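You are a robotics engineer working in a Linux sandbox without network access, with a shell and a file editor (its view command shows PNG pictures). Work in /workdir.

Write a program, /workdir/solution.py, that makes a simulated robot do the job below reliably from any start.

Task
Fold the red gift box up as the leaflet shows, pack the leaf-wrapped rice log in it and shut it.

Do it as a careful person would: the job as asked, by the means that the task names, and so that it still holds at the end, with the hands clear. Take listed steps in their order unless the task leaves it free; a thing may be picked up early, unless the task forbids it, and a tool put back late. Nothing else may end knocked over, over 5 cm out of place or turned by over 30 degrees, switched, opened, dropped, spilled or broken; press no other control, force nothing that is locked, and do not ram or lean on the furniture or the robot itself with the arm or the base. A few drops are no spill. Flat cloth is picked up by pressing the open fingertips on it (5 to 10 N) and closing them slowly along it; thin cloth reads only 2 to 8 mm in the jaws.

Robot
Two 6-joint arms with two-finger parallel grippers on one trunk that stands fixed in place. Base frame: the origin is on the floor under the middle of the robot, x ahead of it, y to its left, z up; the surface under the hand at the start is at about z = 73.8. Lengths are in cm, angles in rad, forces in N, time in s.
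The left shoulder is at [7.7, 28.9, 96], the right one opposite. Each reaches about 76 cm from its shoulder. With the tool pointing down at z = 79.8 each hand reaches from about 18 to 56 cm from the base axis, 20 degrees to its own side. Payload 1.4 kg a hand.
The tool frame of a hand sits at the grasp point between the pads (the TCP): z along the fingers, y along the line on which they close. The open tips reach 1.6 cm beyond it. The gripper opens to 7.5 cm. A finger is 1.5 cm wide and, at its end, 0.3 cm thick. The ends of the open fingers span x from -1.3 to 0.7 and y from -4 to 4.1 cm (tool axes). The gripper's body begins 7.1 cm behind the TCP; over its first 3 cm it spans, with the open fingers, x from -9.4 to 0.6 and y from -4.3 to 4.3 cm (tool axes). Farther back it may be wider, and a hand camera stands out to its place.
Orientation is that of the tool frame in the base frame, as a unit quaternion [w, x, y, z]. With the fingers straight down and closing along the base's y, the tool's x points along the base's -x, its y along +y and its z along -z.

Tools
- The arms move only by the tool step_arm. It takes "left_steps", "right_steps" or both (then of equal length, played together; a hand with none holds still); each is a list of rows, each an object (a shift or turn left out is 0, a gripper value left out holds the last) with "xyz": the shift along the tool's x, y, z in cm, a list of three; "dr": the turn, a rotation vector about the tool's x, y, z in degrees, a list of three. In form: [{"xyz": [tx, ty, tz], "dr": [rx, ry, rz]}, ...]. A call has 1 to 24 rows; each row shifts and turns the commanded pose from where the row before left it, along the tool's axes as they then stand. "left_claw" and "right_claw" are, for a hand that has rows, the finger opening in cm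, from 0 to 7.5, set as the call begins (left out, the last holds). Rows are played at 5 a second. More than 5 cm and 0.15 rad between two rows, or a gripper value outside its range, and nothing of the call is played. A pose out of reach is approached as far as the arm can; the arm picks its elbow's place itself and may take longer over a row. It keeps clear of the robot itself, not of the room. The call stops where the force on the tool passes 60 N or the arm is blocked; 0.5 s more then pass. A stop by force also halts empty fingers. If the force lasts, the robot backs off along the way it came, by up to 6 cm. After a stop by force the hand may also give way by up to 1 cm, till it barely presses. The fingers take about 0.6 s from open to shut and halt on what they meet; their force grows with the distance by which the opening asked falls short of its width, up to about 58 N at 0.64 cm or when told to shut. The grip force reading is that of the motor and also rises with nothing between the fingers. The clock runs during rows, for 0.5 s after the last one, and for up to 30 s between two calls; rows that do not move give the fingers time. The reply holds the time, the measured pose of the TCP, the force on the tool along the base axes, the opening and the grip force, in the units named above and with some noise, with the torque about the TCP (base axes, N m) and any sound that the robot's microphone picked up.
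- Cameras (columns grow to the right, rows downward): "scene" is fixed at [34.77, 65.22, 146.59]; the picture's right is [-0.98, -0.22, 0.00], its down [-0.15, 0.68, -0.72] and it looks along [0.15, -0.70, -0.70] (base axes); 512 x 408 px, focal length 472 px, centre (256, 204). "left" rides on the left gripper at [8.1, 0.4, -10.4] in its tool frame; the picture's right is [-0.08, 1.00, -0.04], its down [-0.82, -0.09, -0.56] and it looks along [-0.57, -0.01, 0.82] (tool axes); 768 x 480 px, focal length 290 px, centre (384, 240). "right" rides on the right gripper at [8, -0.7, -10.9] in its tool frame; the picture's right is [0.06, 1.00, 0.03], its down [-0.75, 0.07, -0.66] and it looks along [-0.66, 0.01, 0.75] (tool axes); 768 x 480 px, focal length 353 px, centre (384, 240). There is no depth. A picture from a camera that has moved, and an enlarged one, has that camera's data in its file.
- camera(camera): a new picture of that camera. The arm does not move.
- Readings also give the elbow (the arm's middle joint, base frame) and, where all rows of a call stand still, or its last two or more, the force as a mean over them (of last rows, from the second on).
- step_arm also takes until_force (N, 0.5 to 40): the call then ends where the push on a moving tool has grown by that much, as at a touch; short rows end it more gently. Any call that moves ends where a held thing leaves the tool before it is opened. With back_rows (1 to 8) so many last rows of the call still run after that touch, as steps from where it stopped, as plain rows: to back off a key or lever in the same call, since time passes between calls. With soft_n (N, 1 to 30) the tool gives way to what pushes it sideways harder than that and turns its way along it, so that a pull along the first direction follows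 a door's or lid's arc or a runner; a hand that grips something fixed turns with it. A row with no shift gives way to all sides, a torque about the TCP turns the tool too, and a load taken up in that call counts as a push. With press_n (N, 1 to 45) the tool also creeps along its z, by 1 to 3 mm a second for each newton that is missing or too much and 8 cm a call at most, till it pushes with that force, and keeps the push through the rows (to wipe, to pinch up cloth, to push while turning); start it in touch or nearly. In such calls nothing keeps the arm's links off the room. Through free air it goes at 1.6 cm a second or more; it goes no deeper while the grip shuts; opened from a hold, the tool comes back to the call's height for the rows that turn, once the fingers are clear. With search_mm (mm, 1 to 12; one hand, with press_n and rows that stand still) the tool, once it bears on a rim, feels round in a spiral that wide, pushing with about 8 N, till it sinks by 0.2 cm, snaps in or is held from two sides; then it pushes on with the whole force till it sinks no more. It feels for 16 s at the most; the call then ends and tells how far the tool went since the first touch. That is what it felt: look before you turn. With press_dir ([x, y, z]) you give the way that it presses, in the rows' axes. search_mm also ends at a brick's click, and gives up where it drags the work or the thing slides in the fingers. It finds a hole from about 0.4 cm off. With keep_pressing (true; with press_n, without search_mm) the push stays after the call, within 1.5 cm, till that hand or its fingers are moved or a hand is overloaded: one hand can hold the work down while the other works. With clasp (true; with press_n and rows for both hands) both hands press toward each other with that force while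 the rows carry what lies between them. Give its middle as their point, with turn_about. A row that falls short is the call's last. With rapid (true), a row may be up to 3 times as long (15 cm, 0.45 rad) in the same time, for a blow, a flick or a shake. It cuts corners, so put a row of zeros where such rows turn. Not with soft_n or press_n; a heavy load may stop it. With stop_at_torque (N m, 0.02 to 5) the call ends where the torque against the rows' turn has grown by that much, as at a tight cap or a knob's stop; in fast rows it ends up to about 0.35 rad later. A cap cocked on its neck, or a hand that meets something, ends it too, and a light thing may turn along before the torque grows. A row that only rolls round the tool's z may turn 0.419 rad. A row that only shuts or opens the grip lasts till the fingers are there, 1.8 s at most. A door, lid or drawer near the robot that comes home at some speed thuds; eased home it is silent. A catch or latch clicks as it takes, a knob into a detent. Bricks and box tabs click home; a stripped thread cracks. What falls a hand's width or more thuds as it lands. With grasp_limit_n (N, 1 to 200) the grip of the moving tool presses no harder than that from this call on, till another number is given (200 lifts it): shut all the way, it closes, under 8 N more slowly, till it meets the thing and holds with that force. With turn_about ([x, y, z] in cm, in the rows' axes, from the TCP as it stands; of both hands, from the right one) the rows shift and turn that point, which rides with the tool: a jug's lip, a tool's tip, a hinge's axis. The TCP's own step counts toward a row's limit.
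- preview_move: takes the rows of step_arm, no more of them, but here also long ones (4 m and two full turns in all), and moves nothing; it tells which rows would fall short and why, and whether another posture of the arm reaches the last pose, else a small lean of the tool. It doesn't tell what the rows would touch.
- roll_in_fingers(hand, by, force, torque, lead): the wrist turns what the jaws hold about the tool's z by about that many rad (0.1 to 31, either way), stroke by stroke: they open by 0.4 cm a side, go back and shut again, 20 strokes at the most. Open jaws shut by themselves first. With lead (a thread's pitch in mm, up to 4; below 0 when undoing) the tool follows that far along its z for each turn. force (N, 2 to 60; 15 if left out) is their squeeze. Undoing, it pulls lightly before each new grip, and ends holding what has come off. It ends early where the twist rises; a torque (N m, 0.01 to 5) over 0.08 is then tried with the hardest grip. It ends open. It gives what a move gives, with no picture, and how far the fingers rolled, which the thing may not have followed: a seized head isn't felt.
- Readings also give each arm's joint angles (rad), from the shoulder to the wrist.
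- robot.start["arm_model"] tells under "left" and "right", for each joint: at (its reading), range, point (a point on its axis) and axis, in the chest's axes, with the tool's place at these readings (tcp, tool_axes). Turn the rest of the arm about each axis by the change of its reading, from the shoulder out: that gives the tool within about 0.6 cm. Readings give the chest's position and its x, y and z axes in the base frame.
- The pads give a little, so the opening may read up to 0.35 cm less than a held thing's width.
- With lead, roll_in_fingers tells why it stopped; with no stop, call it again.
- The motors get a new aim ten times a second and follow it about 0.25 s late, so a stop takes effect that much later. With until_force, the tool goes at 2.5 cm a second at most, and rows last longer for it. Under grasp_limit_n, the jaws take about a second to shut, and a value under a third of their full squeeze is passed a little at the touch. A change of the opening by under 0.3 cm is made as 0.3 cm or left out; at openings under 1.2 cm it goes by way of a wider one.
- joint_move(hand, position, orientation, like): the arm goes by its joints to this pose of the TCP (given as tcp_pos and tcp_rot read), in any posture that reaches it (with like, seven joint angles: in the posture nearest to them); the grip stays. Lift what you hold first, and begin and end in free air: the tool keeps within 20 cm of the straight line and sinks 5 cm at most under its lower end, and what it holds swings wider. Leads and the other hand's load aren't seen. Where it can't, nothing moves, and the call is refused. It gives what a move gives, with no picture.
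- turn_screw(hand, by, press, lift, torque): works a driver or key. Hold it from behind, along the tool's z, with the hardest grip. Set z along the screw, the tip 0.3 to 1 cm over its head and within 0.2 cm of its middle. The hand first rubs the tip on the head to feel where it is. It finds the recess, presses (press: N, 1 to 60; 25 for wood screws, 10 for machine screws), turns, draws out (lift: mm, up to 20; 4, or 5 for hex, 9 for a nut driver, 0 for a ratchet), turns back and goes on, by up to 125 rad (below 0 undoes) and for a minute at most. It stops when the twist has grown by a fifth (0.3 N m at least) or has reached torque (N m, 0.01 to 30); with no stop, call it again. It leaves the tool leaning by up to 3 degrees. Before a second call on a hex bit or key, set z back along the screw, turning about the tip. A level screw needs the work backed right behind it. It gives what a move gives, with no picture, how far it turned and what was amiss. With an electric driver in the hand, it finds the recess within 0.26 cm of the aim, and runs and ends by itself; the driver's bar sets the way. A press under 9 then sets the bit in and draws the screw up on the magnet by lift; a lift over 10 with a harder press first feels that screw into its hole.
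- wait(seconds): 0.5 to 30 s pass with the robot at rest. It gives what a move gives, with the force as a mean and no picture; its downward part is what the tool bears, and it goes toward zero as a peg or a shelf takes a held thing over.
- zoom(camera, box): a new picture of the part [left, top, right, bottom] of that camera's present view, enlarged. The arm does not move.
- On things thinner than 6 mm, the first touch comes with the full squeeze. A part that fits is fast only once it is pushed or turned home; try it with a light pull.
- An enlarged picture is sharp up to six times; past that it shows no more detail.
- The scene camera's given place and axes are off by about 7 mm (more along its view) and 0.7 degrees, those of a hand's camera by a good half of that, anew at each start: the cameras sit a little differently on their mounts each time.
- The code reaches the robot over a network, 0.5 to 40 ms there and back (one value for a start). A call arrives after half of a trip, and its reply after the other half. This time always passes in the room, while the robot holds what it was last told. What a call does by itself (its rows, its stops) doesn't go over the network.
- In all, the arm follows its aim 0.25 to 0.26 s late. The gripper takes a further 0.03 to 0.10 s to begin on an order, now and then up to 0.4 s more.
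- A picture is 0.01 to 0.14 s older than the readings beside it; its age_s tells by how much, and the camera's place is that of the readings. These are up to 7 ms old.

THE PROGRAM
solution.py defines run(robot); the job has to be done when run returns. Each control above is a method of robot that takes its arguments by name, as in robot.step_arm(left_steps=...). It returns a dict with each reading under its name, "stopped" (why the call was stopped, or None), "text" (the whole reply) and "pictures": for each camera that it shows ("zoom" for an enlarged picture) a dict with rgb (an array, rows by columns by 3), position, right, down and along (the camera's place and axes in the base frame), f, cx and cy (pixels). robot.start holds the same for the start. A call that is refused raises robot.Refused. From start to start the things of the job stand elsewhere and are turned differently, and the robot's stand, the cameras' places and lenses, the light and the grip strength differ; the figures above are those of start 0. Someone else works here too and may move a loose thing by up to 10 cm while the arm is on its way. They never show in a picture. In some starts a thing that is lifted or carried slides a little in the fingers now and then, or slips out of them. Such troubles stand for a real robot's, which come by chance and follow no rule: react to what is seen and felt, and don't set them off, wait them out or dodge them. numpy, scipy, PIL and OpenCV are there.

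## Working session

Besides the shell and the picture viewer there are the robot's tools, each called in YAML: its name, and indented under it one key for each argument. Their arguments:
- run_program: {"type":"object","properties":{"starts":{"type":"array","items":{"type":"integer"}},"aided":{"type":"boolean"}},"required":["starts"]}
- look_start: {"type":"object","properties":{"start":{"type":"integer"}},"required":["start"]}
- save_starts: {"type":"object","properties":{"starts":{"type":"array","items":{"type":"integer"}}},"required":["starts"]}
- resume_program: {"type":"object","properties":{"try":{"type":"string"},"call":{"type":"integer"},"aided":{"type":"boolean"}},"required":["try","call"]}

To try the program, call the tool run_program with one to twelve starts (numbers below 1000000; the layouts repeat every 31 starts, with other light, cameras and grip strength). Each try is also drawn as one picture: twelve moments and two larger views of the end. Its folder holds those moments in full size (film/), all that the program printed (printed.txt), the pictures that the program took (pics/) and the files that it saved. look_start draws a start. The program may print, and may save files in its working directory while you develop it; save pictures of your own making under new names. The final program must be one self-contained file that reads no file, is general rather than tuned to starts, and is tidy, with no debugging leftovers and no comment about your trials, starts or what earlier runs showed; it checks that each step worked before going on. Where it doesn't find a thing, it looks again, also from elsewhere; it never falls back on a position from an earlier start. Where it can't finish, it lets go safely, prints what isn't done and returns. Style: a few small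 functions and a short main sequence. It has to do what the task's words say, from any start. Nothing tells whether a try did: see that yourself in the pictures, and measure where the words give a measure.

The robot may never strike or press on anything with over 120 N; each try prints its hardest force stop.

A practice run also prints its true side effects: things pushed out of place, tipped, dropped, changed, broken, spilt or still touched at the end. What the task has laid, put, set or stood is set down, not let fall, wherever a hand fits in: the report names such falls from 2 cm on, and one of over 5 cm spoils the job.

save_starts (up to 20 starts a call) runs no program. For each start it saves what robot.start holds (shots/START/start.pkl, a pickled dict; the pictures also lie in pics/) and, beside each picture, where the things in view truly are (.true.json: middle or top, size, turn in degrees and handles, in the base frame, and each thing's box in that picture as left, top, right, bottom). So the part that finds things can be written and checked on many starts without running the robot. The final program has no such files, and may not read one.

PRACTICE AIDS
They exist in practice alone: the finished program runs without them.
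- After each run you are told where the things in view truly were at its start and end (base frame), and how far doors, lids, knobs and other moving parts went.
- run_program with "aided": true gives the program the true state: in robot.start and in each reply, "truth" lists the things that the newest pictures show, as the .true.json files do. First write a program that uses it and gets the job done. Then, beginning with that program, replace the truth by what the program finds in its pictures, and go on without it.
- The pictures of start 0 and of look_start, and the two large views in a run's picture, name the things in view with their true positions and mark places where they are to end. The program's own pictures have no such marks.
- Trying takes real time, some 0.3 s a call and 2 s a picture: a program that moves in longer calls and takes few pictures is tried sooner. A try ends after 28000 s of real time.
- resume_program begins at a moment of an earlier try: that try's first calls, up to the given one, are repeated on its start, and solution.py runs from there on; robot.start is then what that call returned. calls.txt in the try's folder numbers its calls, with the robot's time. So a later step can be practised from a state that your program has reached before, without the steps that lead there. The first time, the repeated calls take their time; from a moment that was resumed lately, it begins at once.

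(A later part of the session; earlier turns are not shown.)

```bash
cd /workdir && cat dev/a_core.py dev/h_steps.py dev/dbg.py
```

```text
import contextlib
import functools
import itertools
import re

import cv2
import numpy as np
from scipy.optimize import least_squares, minimize
from scipy.spatial.distance import cdist
from scipy.spatial.transform import Rotation

TABLE_GUESS = 73.8
UP = np.array([0.0, 0.0, 1.0])
TIP = np.array([0.0, 0.0, 1.6])
JOINTS = [0, 1, 3, 4, 5, 6]
SAG = np.radians([0, 0.08, 0.06, 0.6, 0.7, 0.3])
STIFFNESS = np.array([80, 80, 80, 10, 10, 10])
FRICTION_LAG = np.array([6, 8, 10, 10, 6, 7]) / 1000


class Trouble(Exception):
    """A step did not work."""


# ---------------------------------------------------------------- geometry

def vec(*parts):
    return np.array(parts, float)


def unit(v):
    v = np.asarray(v, float)
    return v / (np.linalg.norm(v, axis=-1, keepdims=True) + 1e-12)


def rot(v):
    return cv2.Rodrigues(np.asarray(v, float))[0]


def rotvec(R):
    return Rotation.from_matrix(R).as_rotvec()


def heading(deg):
    return vec(np.cos(np.radians(deg)), np.sin(np.radians(deg)), 0)


def bearing(v):
    return np.degrees(np.arctan2(v[1], v[0]))


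def attitude(camera, lean=0.0, toward=0.0, slant=0.0):
    """Tool axes: fingers down with the camera side at heading `camera`, the wrist swung to that side
    by `slant`, and then all swung by `lean` so that the fingers point toward heading `toward` (degrees)."""
    x = heading(camera)
    return (rot(np.cross(-UP, heading(toward)) * np.radians(lean)) @ rot(np.cross(UP, x) * np.radians(slant))
            @ np.c_[x, np.cross(-UP, x), -UP])


class View:
    """A picture with the place and axes of its camera."""

    def __init__(self, picture):
        self.rgb = picture["rgb"]
        self.smooth = cv2.GaussianBlur(self.rgb.astype(np.float32), (0, 0), 0.7)
        self.f = picture["f"]
        self.centre = vec(picture["cx"], picture["cy"]) - 0.5
        self.p = np.array(picture["position"], float)
        self.R = Rotation.from_matrix(np.c_[picture["right"], picture["down"], picture["along"]]).as_matrix()

    def project(self, points, pose=None):
        p, R = pose or (self.p, self.R)
        d = (points - p) @ R
        return self.centre + self.f * d[..., :2] / np.maximum(d[..., 2:], 0.5)

    def ray(self, pixel):
        d = (np.asarray(pixel, float) - self.centre) / self.f
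        return np.concatenate([d, np.ones(d.shape[:-1] + (1,))], -1) @ self.R.T

    def colours(self, pixels):
        """The colours at a grid of pixels; not a number outside the picture."""
        if not len(pixels):
            return np.zeros(pixels.shape[:2] + (3,))
        return cv2.remap(self.smooth, np.float32(pixels), None, cv2.INTER_LINEAR, borderValue=(np.nan,) * 3)


# -------------------------------------------------------------------- arms

class Arm:
    """One arm. `chain` is what the motors read; `tip` is where the fingertips
    truly are, in a frame that has the table top at z = 0."""

    def __init__(self, start, name):
        model, chest = start["arm_model"][name], np.array(start["chest position"])
        self.name, self.side = name, 1 if name == "left" else -1
        self.zero = np.array(model["at"])[JOINTS]
        self.limits = np.array(model["range"])[JOINTS]
        self.points = np.array(model["point"])[JOINTS] + chest
        self.axes = unit(np.array(model["axis"])[JOINTS])
        self.tool = np.array(model["tcp"]) + chest, Rotation.from_matrix(np.array(model["tool_axes"]).T).as_matrix()
        eye = View(start["pictures"][name])
        self.mount = self.tool[1].T @ (eye.p - self.tool[0]), self.tool[1].T @ eye.R
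        self.errors = np.zeros(15)
        self.sightings = []
        self.q = self.aim = self.zero

    def chain(self, q):
        R, t, points, axes = np.eye(3), np.zeros(3), [], []
        for axis, point, turn in zip(self.axes, self.points, q - self.zero):
            points.append(R @ point + t)
            axes.append(R @ axis)
            R = R @ rot(axis * turn)
            t = points[-1] - R @ point
        return R @ self.tool[0] + t, R @ self.tool[1], np.array(points), np.array(axes)

    def inverse(self, p, R, q, limits=None, point=0 * TIP, turn_weight=20):
        """The joint angles that come nearest to a pose of a point of the tool, and by how much they miss it (cm, rad)."""
        weight, (low, high) = np.repeat([1, turn_weight], 3), (self.limits if limits is None else limits).T
        for _ in range(40):
            at, axes_now, points, axes = self.chain(q)
            at = at + axes_now @ point
            miss = np.r_[p - at, cv2.Rodrigues(R @ axes_now.T)[0].ravel()]
            J = np.c_[np.cross(axes, at - points), axes].T * weight[:, None]
            stuck = step = np.zeros(6)
            for _ in range(2):
                free = np.linalg.solve(J.T @ J + np.diag(1 + stuck), J.T @ (miss * weight) + stuck * step)
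                free /= max(1, abs(free).max() / 0.4)
                step = np.clip(free, low - q, high - q)
                stuck = 1e6 * (step != free)
            q = q + step
            if abs(step).max() < 1e-4:
                break
        return q, np.linalg.norm(miss.reshape(2, 3), axis=1)

    def sag(self, q):
        p, R, points, axes = self.chain(q)
        places = np.array([points[0], points[1:3].mean(0), points[2:4].mean(0), 0.2 * points[3] + 0.8 * points[4],
                           points[5] - 3.5 * R[:, 2], p + R @ [-4, 0, -9]])
        weights = vec(0, 14.4, 9.6, 4.6, 3.9, 6.9)
        levers = np.array([weights[j:] @ (places[j:] - points[j]) for j in range(6)]) / 100
        return SAG * (axes * np.cross(levers, -UP)).sum(1)

    def tip(self, q=None, errors=None, sag=None):
        q = self.q if q is None else q
        errors = self.errors if errors is None else errors
        p, R = self.chain(q + errors[:6] + (self.sag(q) if sag is None else sag))[:2]
        return p + errors[6:9] - TABLE_GUESS * UP + R @ TIP, R

    def eye_in_tool(self, errors):
        return self.mount[0] + errors[9:12] - TIP, rot(errors[12:]) @ self.mount[1]

    def eye(self, q, errors=None, sag=None):
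        errors = self.errors if errors is None else errors
        (p, R), (at, axes) = self.tip(q, errors, sag), self.eye_in_tool(errors)
        return p + R @ at, R @ axes

    def reach(self, p, R, seed, margin=0.0, give=0.2):
        """Motor angles that put the fingertips at a point, turned by at most `give` from the given axes, or None."""
        limits, offsets = self.limits + [margin, -margin], self.errors[:6] + self.sag(seed)
        limits[2, 0], q = 0.7, seed + offsets
        for turn_weight in (20, 2) if give else (20,):
            q, miss = self.inverse(p + TABLE_GUESS * UP - self.errors[6:9], R, q, limits + offsets[:, None], TIP, turn_weight)
            if miss[0] < 0.05 + give / turn_weight and miss[1] < 0.003 + give:
                return np.clip(q - self.errors[:6] - self.sag(q - self.errors[:6]), *self.limits.T)
        return None

    def swing(self, start, end):
        """Motor angles along the straight way of the joints."""
        count = 1
        while True:
            track = np.linspace(start, end, count + 1)
            poses = [self.chain(step)[:2] for step in track]
            size = max(max(np.linalg.norm(a[0] - b[0]) / 4.0, np.linalg.norm(rotvec(a[1].T @ b[1])) / 0.14)
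                       for a, b in zip(poses, poses[1:]))
            if size <= 1:
                return list(track[1:])
            count = int(count * size) + 1

    def bulk(self, q):
        """Balls (centre and radius) that enclose the hand and the forearm."""
        p, R, points, _ = self.chain(q + self.errors[:6])
        half = self.opening / 2
        hand = np.array([(x, side * (half + y), z, r) for side in (1, -1) for x, y, z, r in (
            (0, 0, 0.8, 0.9), (-1, 0, -1.4, 1.7), (-2.3, 0.3, -4.2, 2.6))]
            + [(-4.4, 0, -9, 5.6), (-4.4, 0, -15, 5), (8.5, 0, -11, 3.3), (3, 0, -13, 2.5)])
        balls = np.r_[np.c_[p + hand[:, :3] @ R.T, hand[:, 3]], np.c_[np.r_[np.linspace(*points[2:4], 5), points[4:5]], [5] * 6]]
        return balls + np.r_[self.errors[6:9] - TABLE_GUESS * UP, 0]

    def pressing(self, p, R, force, point=None):
        """The pose to aim at so that the soft arm, held back at (p, R), pushes with a force at a point."""
        q = self.reach(p, R, self.aim)
        if q is None:
            return p, R
        tcp, axes_now, points, axes = self.chain(q)
        levers = tcp + axes_now @ TIP + (0 if point is None else point - p) - points
        return self.tip(q + (axes * np.cross(levers / 100, force)).sum(1) / STIFFNESS)


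class Rig:
    """Both arms, the cameras, and what is known of the work."""
    holder = box = goal = edge = centre = log_spot = None

    def __init__(self, robot):
        self.robot = robot
        self.arms = self.left, self.right = [Arm(robot.start, name) for name in ("left", "right")]
        self.scene = View(robot.start["pictures"]["scene"])
        self.scene.p = self.scene.p - TABLE_GUESS * UP
        self.things = {}
        self.note(robot.start)

    def note(self, reply):
        self.reply = reply
        for arm in self.arms:
            w, x, y, z = reply[arm.name + "_tcp_rot"]
            arm.q = arm.inverse(np.array(reply[arm.name + "_tcp_pos"]), Rotation.from_quat([x, y, z, w]).as_matrix(),
                                np.array(reply[arm.name + "_joint angles"])[JOINTS])[0]
            arm.force = np.array(reply[arm.name + "_contact_force"])
            arm.opening = reply[arm.name + "_grip_width"]

    def play(self, tracks, claws=None, **options):
        """Run each arm through its list of motor angles, one row each."""
        count = max(len(track) for track in tracks.values())
        for first in range(0, count, 24):
            call = dict(options)
            for arm, track in tracks.items():
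                rows = call[arm.name + "_steps"] = []
                for i in range(first, min(first + 24, count)):
                    p, R = arm.chain(arm.aim)[:2]
                    arm.aim = track[min(i, len(track) - 1)]
                    to, axes = arm.chain(arm.aim)[:2]
                    rows.append({"xyz": (R.T @ (to - p)).tolist(), "dr": np.degrees(rotvec(R.T @ axes)).tolist()})
                if (claws or {}).get(arm) is not None:
                    call[arm.name + "_claw"] = float(claws[arm])
            self.note(self.robot.step_arm(**call))
            why = self.reply["stopped"] or ""
            if why or "out of reach" in self.reply["text"]:
                for arm in self.arms:
                    if arm in tracks or arm.name in why:
                        self.anchor(arm)
                slip = re.search(r"row (\d+).*left the tool", why)
                rest = slip and {arm: track[first + int(slip[1]) - 1:] or track[-1:] for arm, track in tracks.items()}
                return slip and self.play({arm: arm.swing(arm.aim, t[0]) + t[1:] for arm, t in rest.items()}, claws, **options)
        return True

    def anchor(self, arm):
        """Rows are relative: after one was cut short, give the arm a known aim again."""
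        arm.aim = np.clip(arm.q, *(arm.limits + [0.01, -0.01]).T)
        p, R = arm.chain(arm.aim)[:2]
        try:
            self.note(self.robot.joint_move(hand=arm.name, position=p.tolist(), like=np.insert(arm.aim, 2, 0).tolist(),
                                            orientation=np.roll(Rotation.from_matrix(R).as_quat(), 1).tolist()))
        except self.robot.Refused as refusal:
            print(f"The {arm.name} arm's aim stays uncertain: {refusal}")

    def track(self, arm, poses, pace=2.5):
        """Motor angles along straight lines through fingertip poses, each joint leading by what friction holds it back."""
        q, track = arm.q, [arm.aim]
        p, R = arm.tip(arm.aim)
        for to, axes in poses:
            axes = R if axes is None else axes
            turn = rotvec(axes @ R.T)
            count = int(max(np.linalg.norm(to - p) / pace, np.linalg.norm(turn) / 0.13)) + 1
            for share in np.arange(1, count + 1) / count:
                before, q = q, arm.reach(p + (to - p) * share, rot(turn * share) @ R, q)
                if q is None:
                    raise Trouble(f"the {arm.name} hand cannot reach {np.round(to, 1)}")
                track += arm.swing(track[-1], np.clip(q + FRICTION_LAG * np.tanh((q - before) / 0.005), *arm.limits.T))
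            p, R = to, axes
        return track[1:]

    def move(self, arm, poses, pace=2.5, claw=None, rest=0, **options):
        track = self.track(arm, poses, pace)
        return self.play({arm: track + track[-1:] * rest}, {arm: claw}, **options)

    def grip(self, arm, claw, rows=1, **options):
        return self.play({arm: [arm.aim] * rows}, {arm: claw}, **options)

    def look(self, arm):
        view = View(self.robot.camera(camera=arm.name)["pictures"][arm.name])
        R = view.R @ arm.mount[1].T
        view.q = arm.inverse(view.p - R @ arm.mount[0], R, arm.q)[0]
        view.p, view.R = arm.eye(view.q)
        return view

    def overview(self, points=None):
        """The scene camera's picture, enlarged round the given points."""
        if points is None:
            view = View(self.robot.camera(camera="scene")["pictures"]["scene"])
        else:
            pixels, size = self.scene.project(points), self.scene.rgb.shape[1::-1]
            box = np.r_[np.clip(pixels.min(0) - 8, 0, np.subtract(size, 40)), np.clip(pixels.max(0) + 8, 40, size)]
            view = View(self.robot.zoom(camera="scene", box=[int(b) for b in box])["pictures"]["zoom"])
        view.p, view.R = self.scene.p, self.scene.R
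        return view


# ---------------------------------------------------------------- the steps

def expect(rig, bends=(), place=None):
    """Note what a move should have done to the box, so that the hands keep clear of it."""
    before = rig.box.edges()
    rig.box = Box(rig.box.place if place is None else place, {**rig.box.angles, **dict(bends)})
    rig.things["box"] = np.pad(np.r_[before, rig.box.edges()], ((0, 0), (0, 1)), constant_values=0.5)
    return rig.box


def survey(rig, bends=(), place=None):
    """Look how the box stands now, given what a move should have done to it."""
    box = expect(rig, bends, place)
    stand_by(rig)
    for _ in range(3):
        around = np.r_[box.edges(), Box(box.place).edges(), [box.at(5, 0, 21)]]
        before, box = box, find_box(box, [rig.look(rig.left), rig.look(rig.right), rig.overview(around)], bends)
        if apart(box.place, before.place) < 5:
            break
    rig.box = box
    rig.things["box"] = np.pad(box.edges(), ((0, 0), (0, 1)))
    return box


def until(rig, done, tries, failure):
    """Yields the box as last seen for as long as it isn't done."""
    for _ in range(tries):
        if done(rig.box):
            return
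        yield rig.box
    if not done(rig.box):
        raise Trouble(failure)


def set_up(rig):
    box = Box(calibrate(rig))
    rig.edge, rig.centre, rig.log_spot = find_room([rig.overview()] + [s[0] for arm in rig.arms for s in arm.sightings], box, spot_log(rig))
    say(rig,'cal %s %s %s'%(pl(box),rig.centre,rig.log_spot)); print([a.errors for a in rig.arms])
    put_log_aside(rig)
    rig.things["log"] = np.c_[laid(rig.log_spot, [(u, 0, 2) for u in (-4, 0, 4)]), [3] * 3]
    rig.box = box
    for arm in rig.arms: arm.sightings=[]


def lay_ready(rig):
    """Slide the blank between the hands with its lid to the left, and calibrate them there."""
    goal = vec(rig.centre[0], 6, np.radians(94))
    bring_blank(rig, Box(spot_blank(rig)[0]), goal)
    rig.box, rig.goal = Box(calibrate(rig)), goal; print([a.errors for a in rig.arms])
    for arm in rig.arms: arm.sightings=[]
    survey(rig)


def put_in_place(rig):
    def placed(box):
        return apart(box.place, rig.goal) < (3 if box.angles["front"] > 60 else 7.5)

    for box in until(rig, placed, 4, "the box could not be slid into place"):
        if box.angles["front"] > 60:
            turn_box(rig, box, rig.goal)
        else:
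            bring_blank(rig, box, rig.goal)
        survey(rig, place=rig.goal)


def raise_front(rig):
    for box in until(rig, lambda box: box.angles["front"] > 70, 12, "the front wall does not stay up"):
        pry(rig, rig.left, box, "front", -2.8, 90, 143, hold=4)
        survey(rig, {"front": min(box.angles["front"] + 20, 86)})
    lay_wall_over(rig, rig.box, 166)
    survey(rig, {"front": 88, "left front ear": -6, "right front ear": -6})


def raise_back(rig):
    for box in until(rig, lambda box: box.angles["tuck"] > 10, 10, "the tuck flap could not be lifted"):
        pry(rig, rig.left, box, "tuck", 2, 90, 60, most=42)
        survey(rig, {"tuck": box.angles["tuck"] + 12})
    for box in until(rig, lambda box: box.angles["back"] > 74, 3, "the back wall does not stay up"):
        hold_down(rig, rig.right, box.at(1.5, 1), box.hand(90, 25, 0, 3))
        wall, slope = box.angles["back"], box.angles["back"] + box.angles["lid"]
        if slope < 25:
            lift_lid(rig, box)
            wall, slope = 37, 39
        else:
            fly(rig, rig.left, on_lid(box, wall, slope + 2, 18), 4.5)
        bend_back_wall(rig, box, wall, slope, 148, 4)
        survey(rig, {"back": 82, "lid": -8})


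def face_front(rig):
    rig.goal = vec(np.clip(np.polyval(rig.edge, 3) + 8.5, 42, 45), 3, 0)
    put_in_place(rig)


def lift_sides(rig):
    for arm in rig.arms:
        inner = arm.name + " inner"
        for box in until(rig, lambda box: box.slope(inner) > 8.5, 10, "a side could not be lifted"):
            pry(rig, arm, box, inner, 1.5 * arm.side, 180, 50, most=35)
            survey(rig, {inner: 12})


def release(rig, arm):
    rig.holder = None
    rig.grip(arm, 4, grasp_limit_n=200)
    lift_off(rig, arm)


def fold_ears(rig):
    for (arm, holder), (bend, hold) in itertools.product((rig.arms[::-1], rig.arms), ((162, 3), (172, 5), (178, 8))):
        box = rig.box
        loose = [wall for wall in ("back", "front") if box.angles[f"{arm.name} {wall} ear"] < 86]
        if loose:
            hold_down(rig, holder, box.at(-1.2, -4.6 * arm.side), box.hand(180, 14, 90 * arm.side, 25))
            for wall in loose:
                fold_ear(rig, arm, box, wall, bend, hold)
            lift_off(rig, holder)
            survey(rig, {f"{arm.name} {wall} ear": 92 for wall in loose})
    if min(rig.box.angles[name] for name in NAMES if name.endswith("ear")) < 78:
        raise Trouble("an ear does not stay in")


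def locked(box, arm):
    return box.angles[arm.name + " outer"] > 84 and box.slope(arm.name + " inner") > 167


def roll_side(rig, arm, steady):
    parts = outer, _, _ = [f"{arm.name} {part}" for part in ("outer", "top", "inner")]
    for _ in until(rig, lambda box: locked(box, arm), 5, "a side does not lock"):
        steady(rig)
        if rig.box.angles[outer] < 25:
            scoop_side(rig, arm, rig.box)
            survey(rig, dict(zip(parts, (45, 5, 20))))
        else:
            turn_side_in(rig, arm, rig.box)
            holder = rig.holder
            release(rig, holder)
            stand_by(rig, holder)
            lock_side(rig, arm, rig.box)
            survey(rig, dict.fromkeys(parts, 90))
    press_rim(rig, arm, rig.box)
    stand_by(rig)


def hold_back_wall(rig):
    for box in until(rig, lambda box: rig.holder and box.angles["back"] > 85, 4, "the back wall could not be held upright"):
        if rig.holder:
            release(rig, rig.holder)
            box = survey(rig, {"back": 78})
        hold_ear(rig, rig.right, box, "back")
        rig.holder = rig.right
        survey(rig, {"back": 89, "right back ear": 90})


def hold_left_side(rig):
    if not rig.holder:
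        hold_side(rig, rig.left, rig.box)
        rig.holder = rig.left
        survey(rig)


def roll_left(rig):
    hold_ear(rig, rig.right, rig.box, "front")
    release(rig, rig.right)
    survey(rig, {"front": 87})
    roll_side(rig, rig.left, hold_back_wall)


def roll_right(rig):
    roll_side(rig, rig.right, hold_left_side)


def pack(rig):
    for box in until(rig, lambda box: np.linalg.norm(spot_log(rig)[:2] - box.place[:2]) < 4, 4, "the log is not in the box"):
        pack_log(rig, box)
        survey(rig)
    rig.things.pop("log", None)


def fold_flaps(rig):
    for box in until(rig, lambda box: box.angles["tuck"] > 48, 3, "the tuck flap does not stay bent"):
        hold_wing(rig, rig.right, box)
        expect(rig, {"lid": 0})
        fold_tuck(rig, box, 115)
        draw_back(rig, rig.right, 5, 9)
        survey(rig, {"lid": -5, "tuck": 60})
    for arm in rig.arms:
        wing = arm.name + " wing"
        for box in until(rig, lambda box: box.angles[wing] > 86, 3, "a wing does not stay bent"):
            fold_wing(rig, arm, box, 1.05)
            survey(rig, {wing: 95})


def shut(rig):
    for box in until(rig, lambda box: box.angles["lid"] > 85, 1, "the lid does not stay shut"):
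        fly(rig, rig.right, behind_box(box, 4), 0)
        rig.move(rig.right, [behind_box(box, 0)], 1.0)
        rig.holder = rig.right
        shut_lid(rig, survey(rig), 123)
        rig.holder = None
        rig.move(rig.right, [behind_box(box, 4)], 1.5)
        survey(rig, {"lid": 90, "tuck": 92})


def hands_off(rig):
    """Let go of everything and draw both hands clear."""
    rig.holder = None
    for arm in sorted(rig.arms, key=lambda arm: -arm.tip()[0][2]):
        with contextlib.suppress(Trouble):
            if arm.tip()[0][2] < 22:
                draw_back(rig, arm, min(arm.opening + 2.5, 7.5), 7)
        with contextlib.suppress(Trouble):
            stand_by(rig, arm)


def carry_out(rig, step):
    """Do a step, starting it afresh when it goes wrong. Returns whether it is done."""
    for attempt in range(3):
        try:
            if rig.goal is not None:
                if attempt:
                    survey(rig, rig.box.angles)
                put_in_place(rig)
            step(rig)
            return True
        except (Trouble, rig.robot.Refused) as trouble:
            print(f"Trouble in {step.__name__}: {trouble}"); where(trouble)
            hands_off(rig)
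    return False


STEPS = set_up, lay_ready, raise_front, raise_back, face_front, lift_sides, fold_ears, roll_left, roll_right, pack, fold_flaps, shut

import pickle, os, time, copy
np.set_printoptions(precision=2, suppress=True, linewidth=220)
SHORT={'front wall':'F','back wall':'B','lid':'lid','tuck flap':'tuck','left front ear':'eFL','right front ear':'eFR','left back ear':'eBL','right back ear':'eBR','left outer wall':'oL','left wall top':'tL','left inner wall':'iL','right outer wall':'oR','right wall top':'tR','right inner wall':'iR','left lid wing':'wL','right lid wing':'wR'}
class Spy:
    def __init__(s,robot,n=0):
        s.r=robot; s.start=robot.start; s.Refused=robot.Refused; s.T={}; s.n=n; s.take(robot.start)
    def take(s,r):
        s.fresh={t['name'] for t in r.get('truth') or []}; s.__dict__.setdefault('lately',[]).append(s.fresh)
        for t in r.get('truth') or []: s.T[t['name']]=t
    def __getattr__(s,k):
        def f(**a):
            r=getattr(s.r,k)(**a); s.n+=1; s.take(r)
            if k in('step_arm','wait','joint_move'):
                extra=[l for l in r['text'].split('\n') if not l.startswith(('time:','left_','right_','chest','left joints allow','right joints allow','stops so far'))]
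                if extra or r['stopped']: print('   !!',s.n,(r['stopped'] or '')[:90],*[e.replace('out of reach, approached as far as the arm can','oor')[:110] for e in extra])
            return r
        return f
    def changed(s,k):
        a=round(s.T['red gift box '+k]['now']); d=s.__dict__.setdefault('last',{})
        if d.get(k)==a: return False
        d[k]=a; return True
    def state(s):
        b=s.T.get('red gift box')
        if not b: return ''
        return 'box %s %d t%d '%(b['centre'],(b['yaw']+90+180)%360-180,b['tilt'])+' '.join('%s=%d%s'%(v,round(s.T['red gift box '+k]['now']),'' if 'red gift box '+k in s.fresh else '?') for k,v in SHORT.items() if 'red gift box '+k in s.T and abs(s.T['red gift box '+k]['now'])>=1.5 and s.changed(k))
def say(rig,tag,arm=None):
    s=rig.robot
    print('#%d %s'%(s.n,tag),*(['tip',arm.tip()[0],'aim',arm.tip(arm.aim)[0],'F',arm.force.round(0)] if arm else []),s.state())
import sys, types
_m=sys.modules['_sol']=types.ModuleType('_sol')
for _n,_c in list(globals().items()):
    if isinstance(_c,type) and _c.__module__==__name__: _c.__module__='_sol'; setattr(_m,_n,_c)
def save(rig,tag,**kw):
    r=rig.robot; rig.robot=None
    pickle.dump((rig,r.n,r.T,kw),open('%s.pkl'%tag,'wb')); rig.robot=r
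    print('SAVED',tag,'call',r.n)
def restore(robot,path):
    rig,n,T,kw=pickle.load(open('/workdir/runs/'+path+'.pkl','rb'))
    if robot is not None:
        rig.robot=Spy(robot,n); T.update(rig.robot.T); rig.robot.T=T
    return rig,kw
def peek(rig,p,r=8):
    return rig.overview(np.array(p)+np.array(list(itertools.product((-r,r),(-r,r),(0,r*0.7)))))
def draw(box,views,name=None,size=420):
    tiles=[]
    for v in views:
        seen,px,n=box.outline(v); allp=v.project(box.edges())
        lo=np.clip(allp.min(0)-10,0,None).astype(int); hi=np.minimum(allp.max(0)+10,v.rgb.shape[1::-1]).astype(int)
        s=size/max(hi-lo); im=cv2.resize(v.rgb[lo[1]:hi[1],lo[0]:hi[0]],None,fx=s,fy=s,interpolation=cv2.INTER_CUBIC)
        c=contrast(v,px,n,1.5)[1].max(1)
        for p,k in zip(px,c): cv2.circle(im,tuple(int(a) for a in((p-lo+0.5)*s)),1,(0,255,0) if k>0.07 else (0,0,255),-1)
        tiles.append(np.pad(im,((0,max(0,size+1-im.shape[0])),(0,0),(0,0))))
    im=np.hstack(tiles)
    if name: cv2.imwrite(name+'.png',im[...,::-1])
    return im
def pl(box): return '%s %.1f '%(box.place[:2],box.heading)+' '.join('%s=%.0f'%(AB[k],a) for k,a in box.angles.items() if abs(a)>3)
def guarded(f):
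    def run(robot):
        try: f(robot)
        except Exception as e:
            import traceback; print('CRASH',repr(e),[(x.name,x.lineno) for x in traceback.extract_tb(e.__traceback__)][1:])
    return run
def shot(rig,box,tag,arm=None,c=(5,0),r=16):
    peek(rig,box.at(*c),r); say(rig,tag,arm)
TRUE={n:'red gift box '+(n.replace('wing','lid wing').replace('top','wall top')+(' wall' if n.split()[-1] in('front','back','outer','inner') else ' flap' if n=='tuck' else '')) for n in NAMES[1:]}
def true_box(rig):
    s=rig.robot; b=s.T['red gift box']
    return Box(vec(*b['centre'][:2],np.radians(b['yaw']+90)),{n:(s.T[TRUE[n]]['now'] if n!='base' and TRUE[n] in s.T else 0.0) for n in NAMES})
_find_box=find_box; RIG=[]
AB={n:SHORT[TRUE[n][13:]] for n in NAMES[1:]}
def find_box(box,V,names):
    if not RIG: return _find_box(box,V,names)
    rig=RIG[0]; s=rig.robot; raw=[(v.rgb,v.f,v.centre,v.p,v.R) for v in V]
    new=_find_box(box,V,names)
    if not s.T: print('#%d seen'%s.n,pl(new)); return new
    fresh=set().union(*s.lately[-3:]); true=true_box(rig)
    if not hasattr(rig,'off'): rig.off=Box(new.place-true.place).place; print('off',rig.off)
    true=true.changed(rig.off); e=Box(new.place-true.place).place
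    if apart(new.place,true.place)<1.5: rig.off=rig.off+0.5*e
    pickle.dump((raw,box.place,box.angles,true.place,true.angles,[n for n in NAMES[1:] if TRUE[n] in fresh],list(names)),open('sv%d.pkl'%s.n,'wb'))
    bad=' '.join('%s%s:%.0f>%.0f'%(AB[n],'' if TRUE[n] in fresh else '?',true.slope(n),new.slope(n)) for n in NAMES[1:] if 'top' not in n and abs(new.slope(n)-true.slope(n))>(3 if n in names else 7) and not('ear' in n and true.angles[n.split()[0]+' outer']>80))
    say(rig,'survey %s %.0f %s {%s}'%(new.place[:2].round(1),new.heading,'OFF%s'%e if apart(new.place,true.place)>0.7 else '',bad))
    return new
def where(e):
    import traceback; print('   at',[(x.name,x.lineno) for x in traceback.extract_tb(e.__traceback__)][1:])
def own(rig,arm,tag,cam=None):
    rig.look(cam or arm); say(rig,tag,arm)
def stages(robot,first=None,last=None):
    if first: rig=restore(robot,first)[0]; rig.__dict__.setdefault('edge',(-0.2,36)); names=[f.__name__ for f in STEPS]; todo=STEPS[names.index(first.split('/')[1])+1:]
    else: rig=Rig(Spy(robot)); todo=STEPS
    RIG[:]=[rig]
    for step in todo:
        if not carry_out(rig,step): print('GAVE UP'); break
        save(rig,step.__name__)
        if step.__name__==last: break
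    return rig
_print=print
def print(*a,**k):
    if 'fake' in sys.argv[0] or sys.argv[0].startswith('/tmp/t'): return _print(*a,**k)
    with open('log.txt','a') as f: _print(*a,file=f,**k)
def closeup(rig,arm,point,half=30):
    v=rig.look(arm); c=v.project(point); return rig.robot.zoom(camera=arm.name,box=[int(c[0]-1.6*half),int(c[1]-half),int(c[0]+1.6*half),int(c[1]+half)])
def midway(robot,state,n,first,last=None,holder=None):
    rig=restore(robot,state)[0]
    if 'fake' not in sys.argv[0]:
        rig.note(robot.start) if 'left_tcp_pos' in robot.start else rig.note(rig.robot.wait(seconds=0.5))
        rig.robot.n+=n-pickle.load(open('/workdir/runs/'+state+'.pkl','rb'))[1]
        for arm in rig.arms: rig.anchor(arm)
    RIG[:]=[rig]; rig.box=true_box(rig).changed(rig.off) if 0 else rig.box
    stand_by(rig); [rig.look(a) for a in rig.arms]; rig.overview(); rig.box=true_box(rig).changed(rig.off)
    survey(rig); names=[f.__name__ for f in STEPS]
    for step in STEPS[names.index(first):]:
        if not carry_out(rig,step): print('GAVE UP'); break
        save(rig,step.__name__)
        if step.__name__==last: break
```

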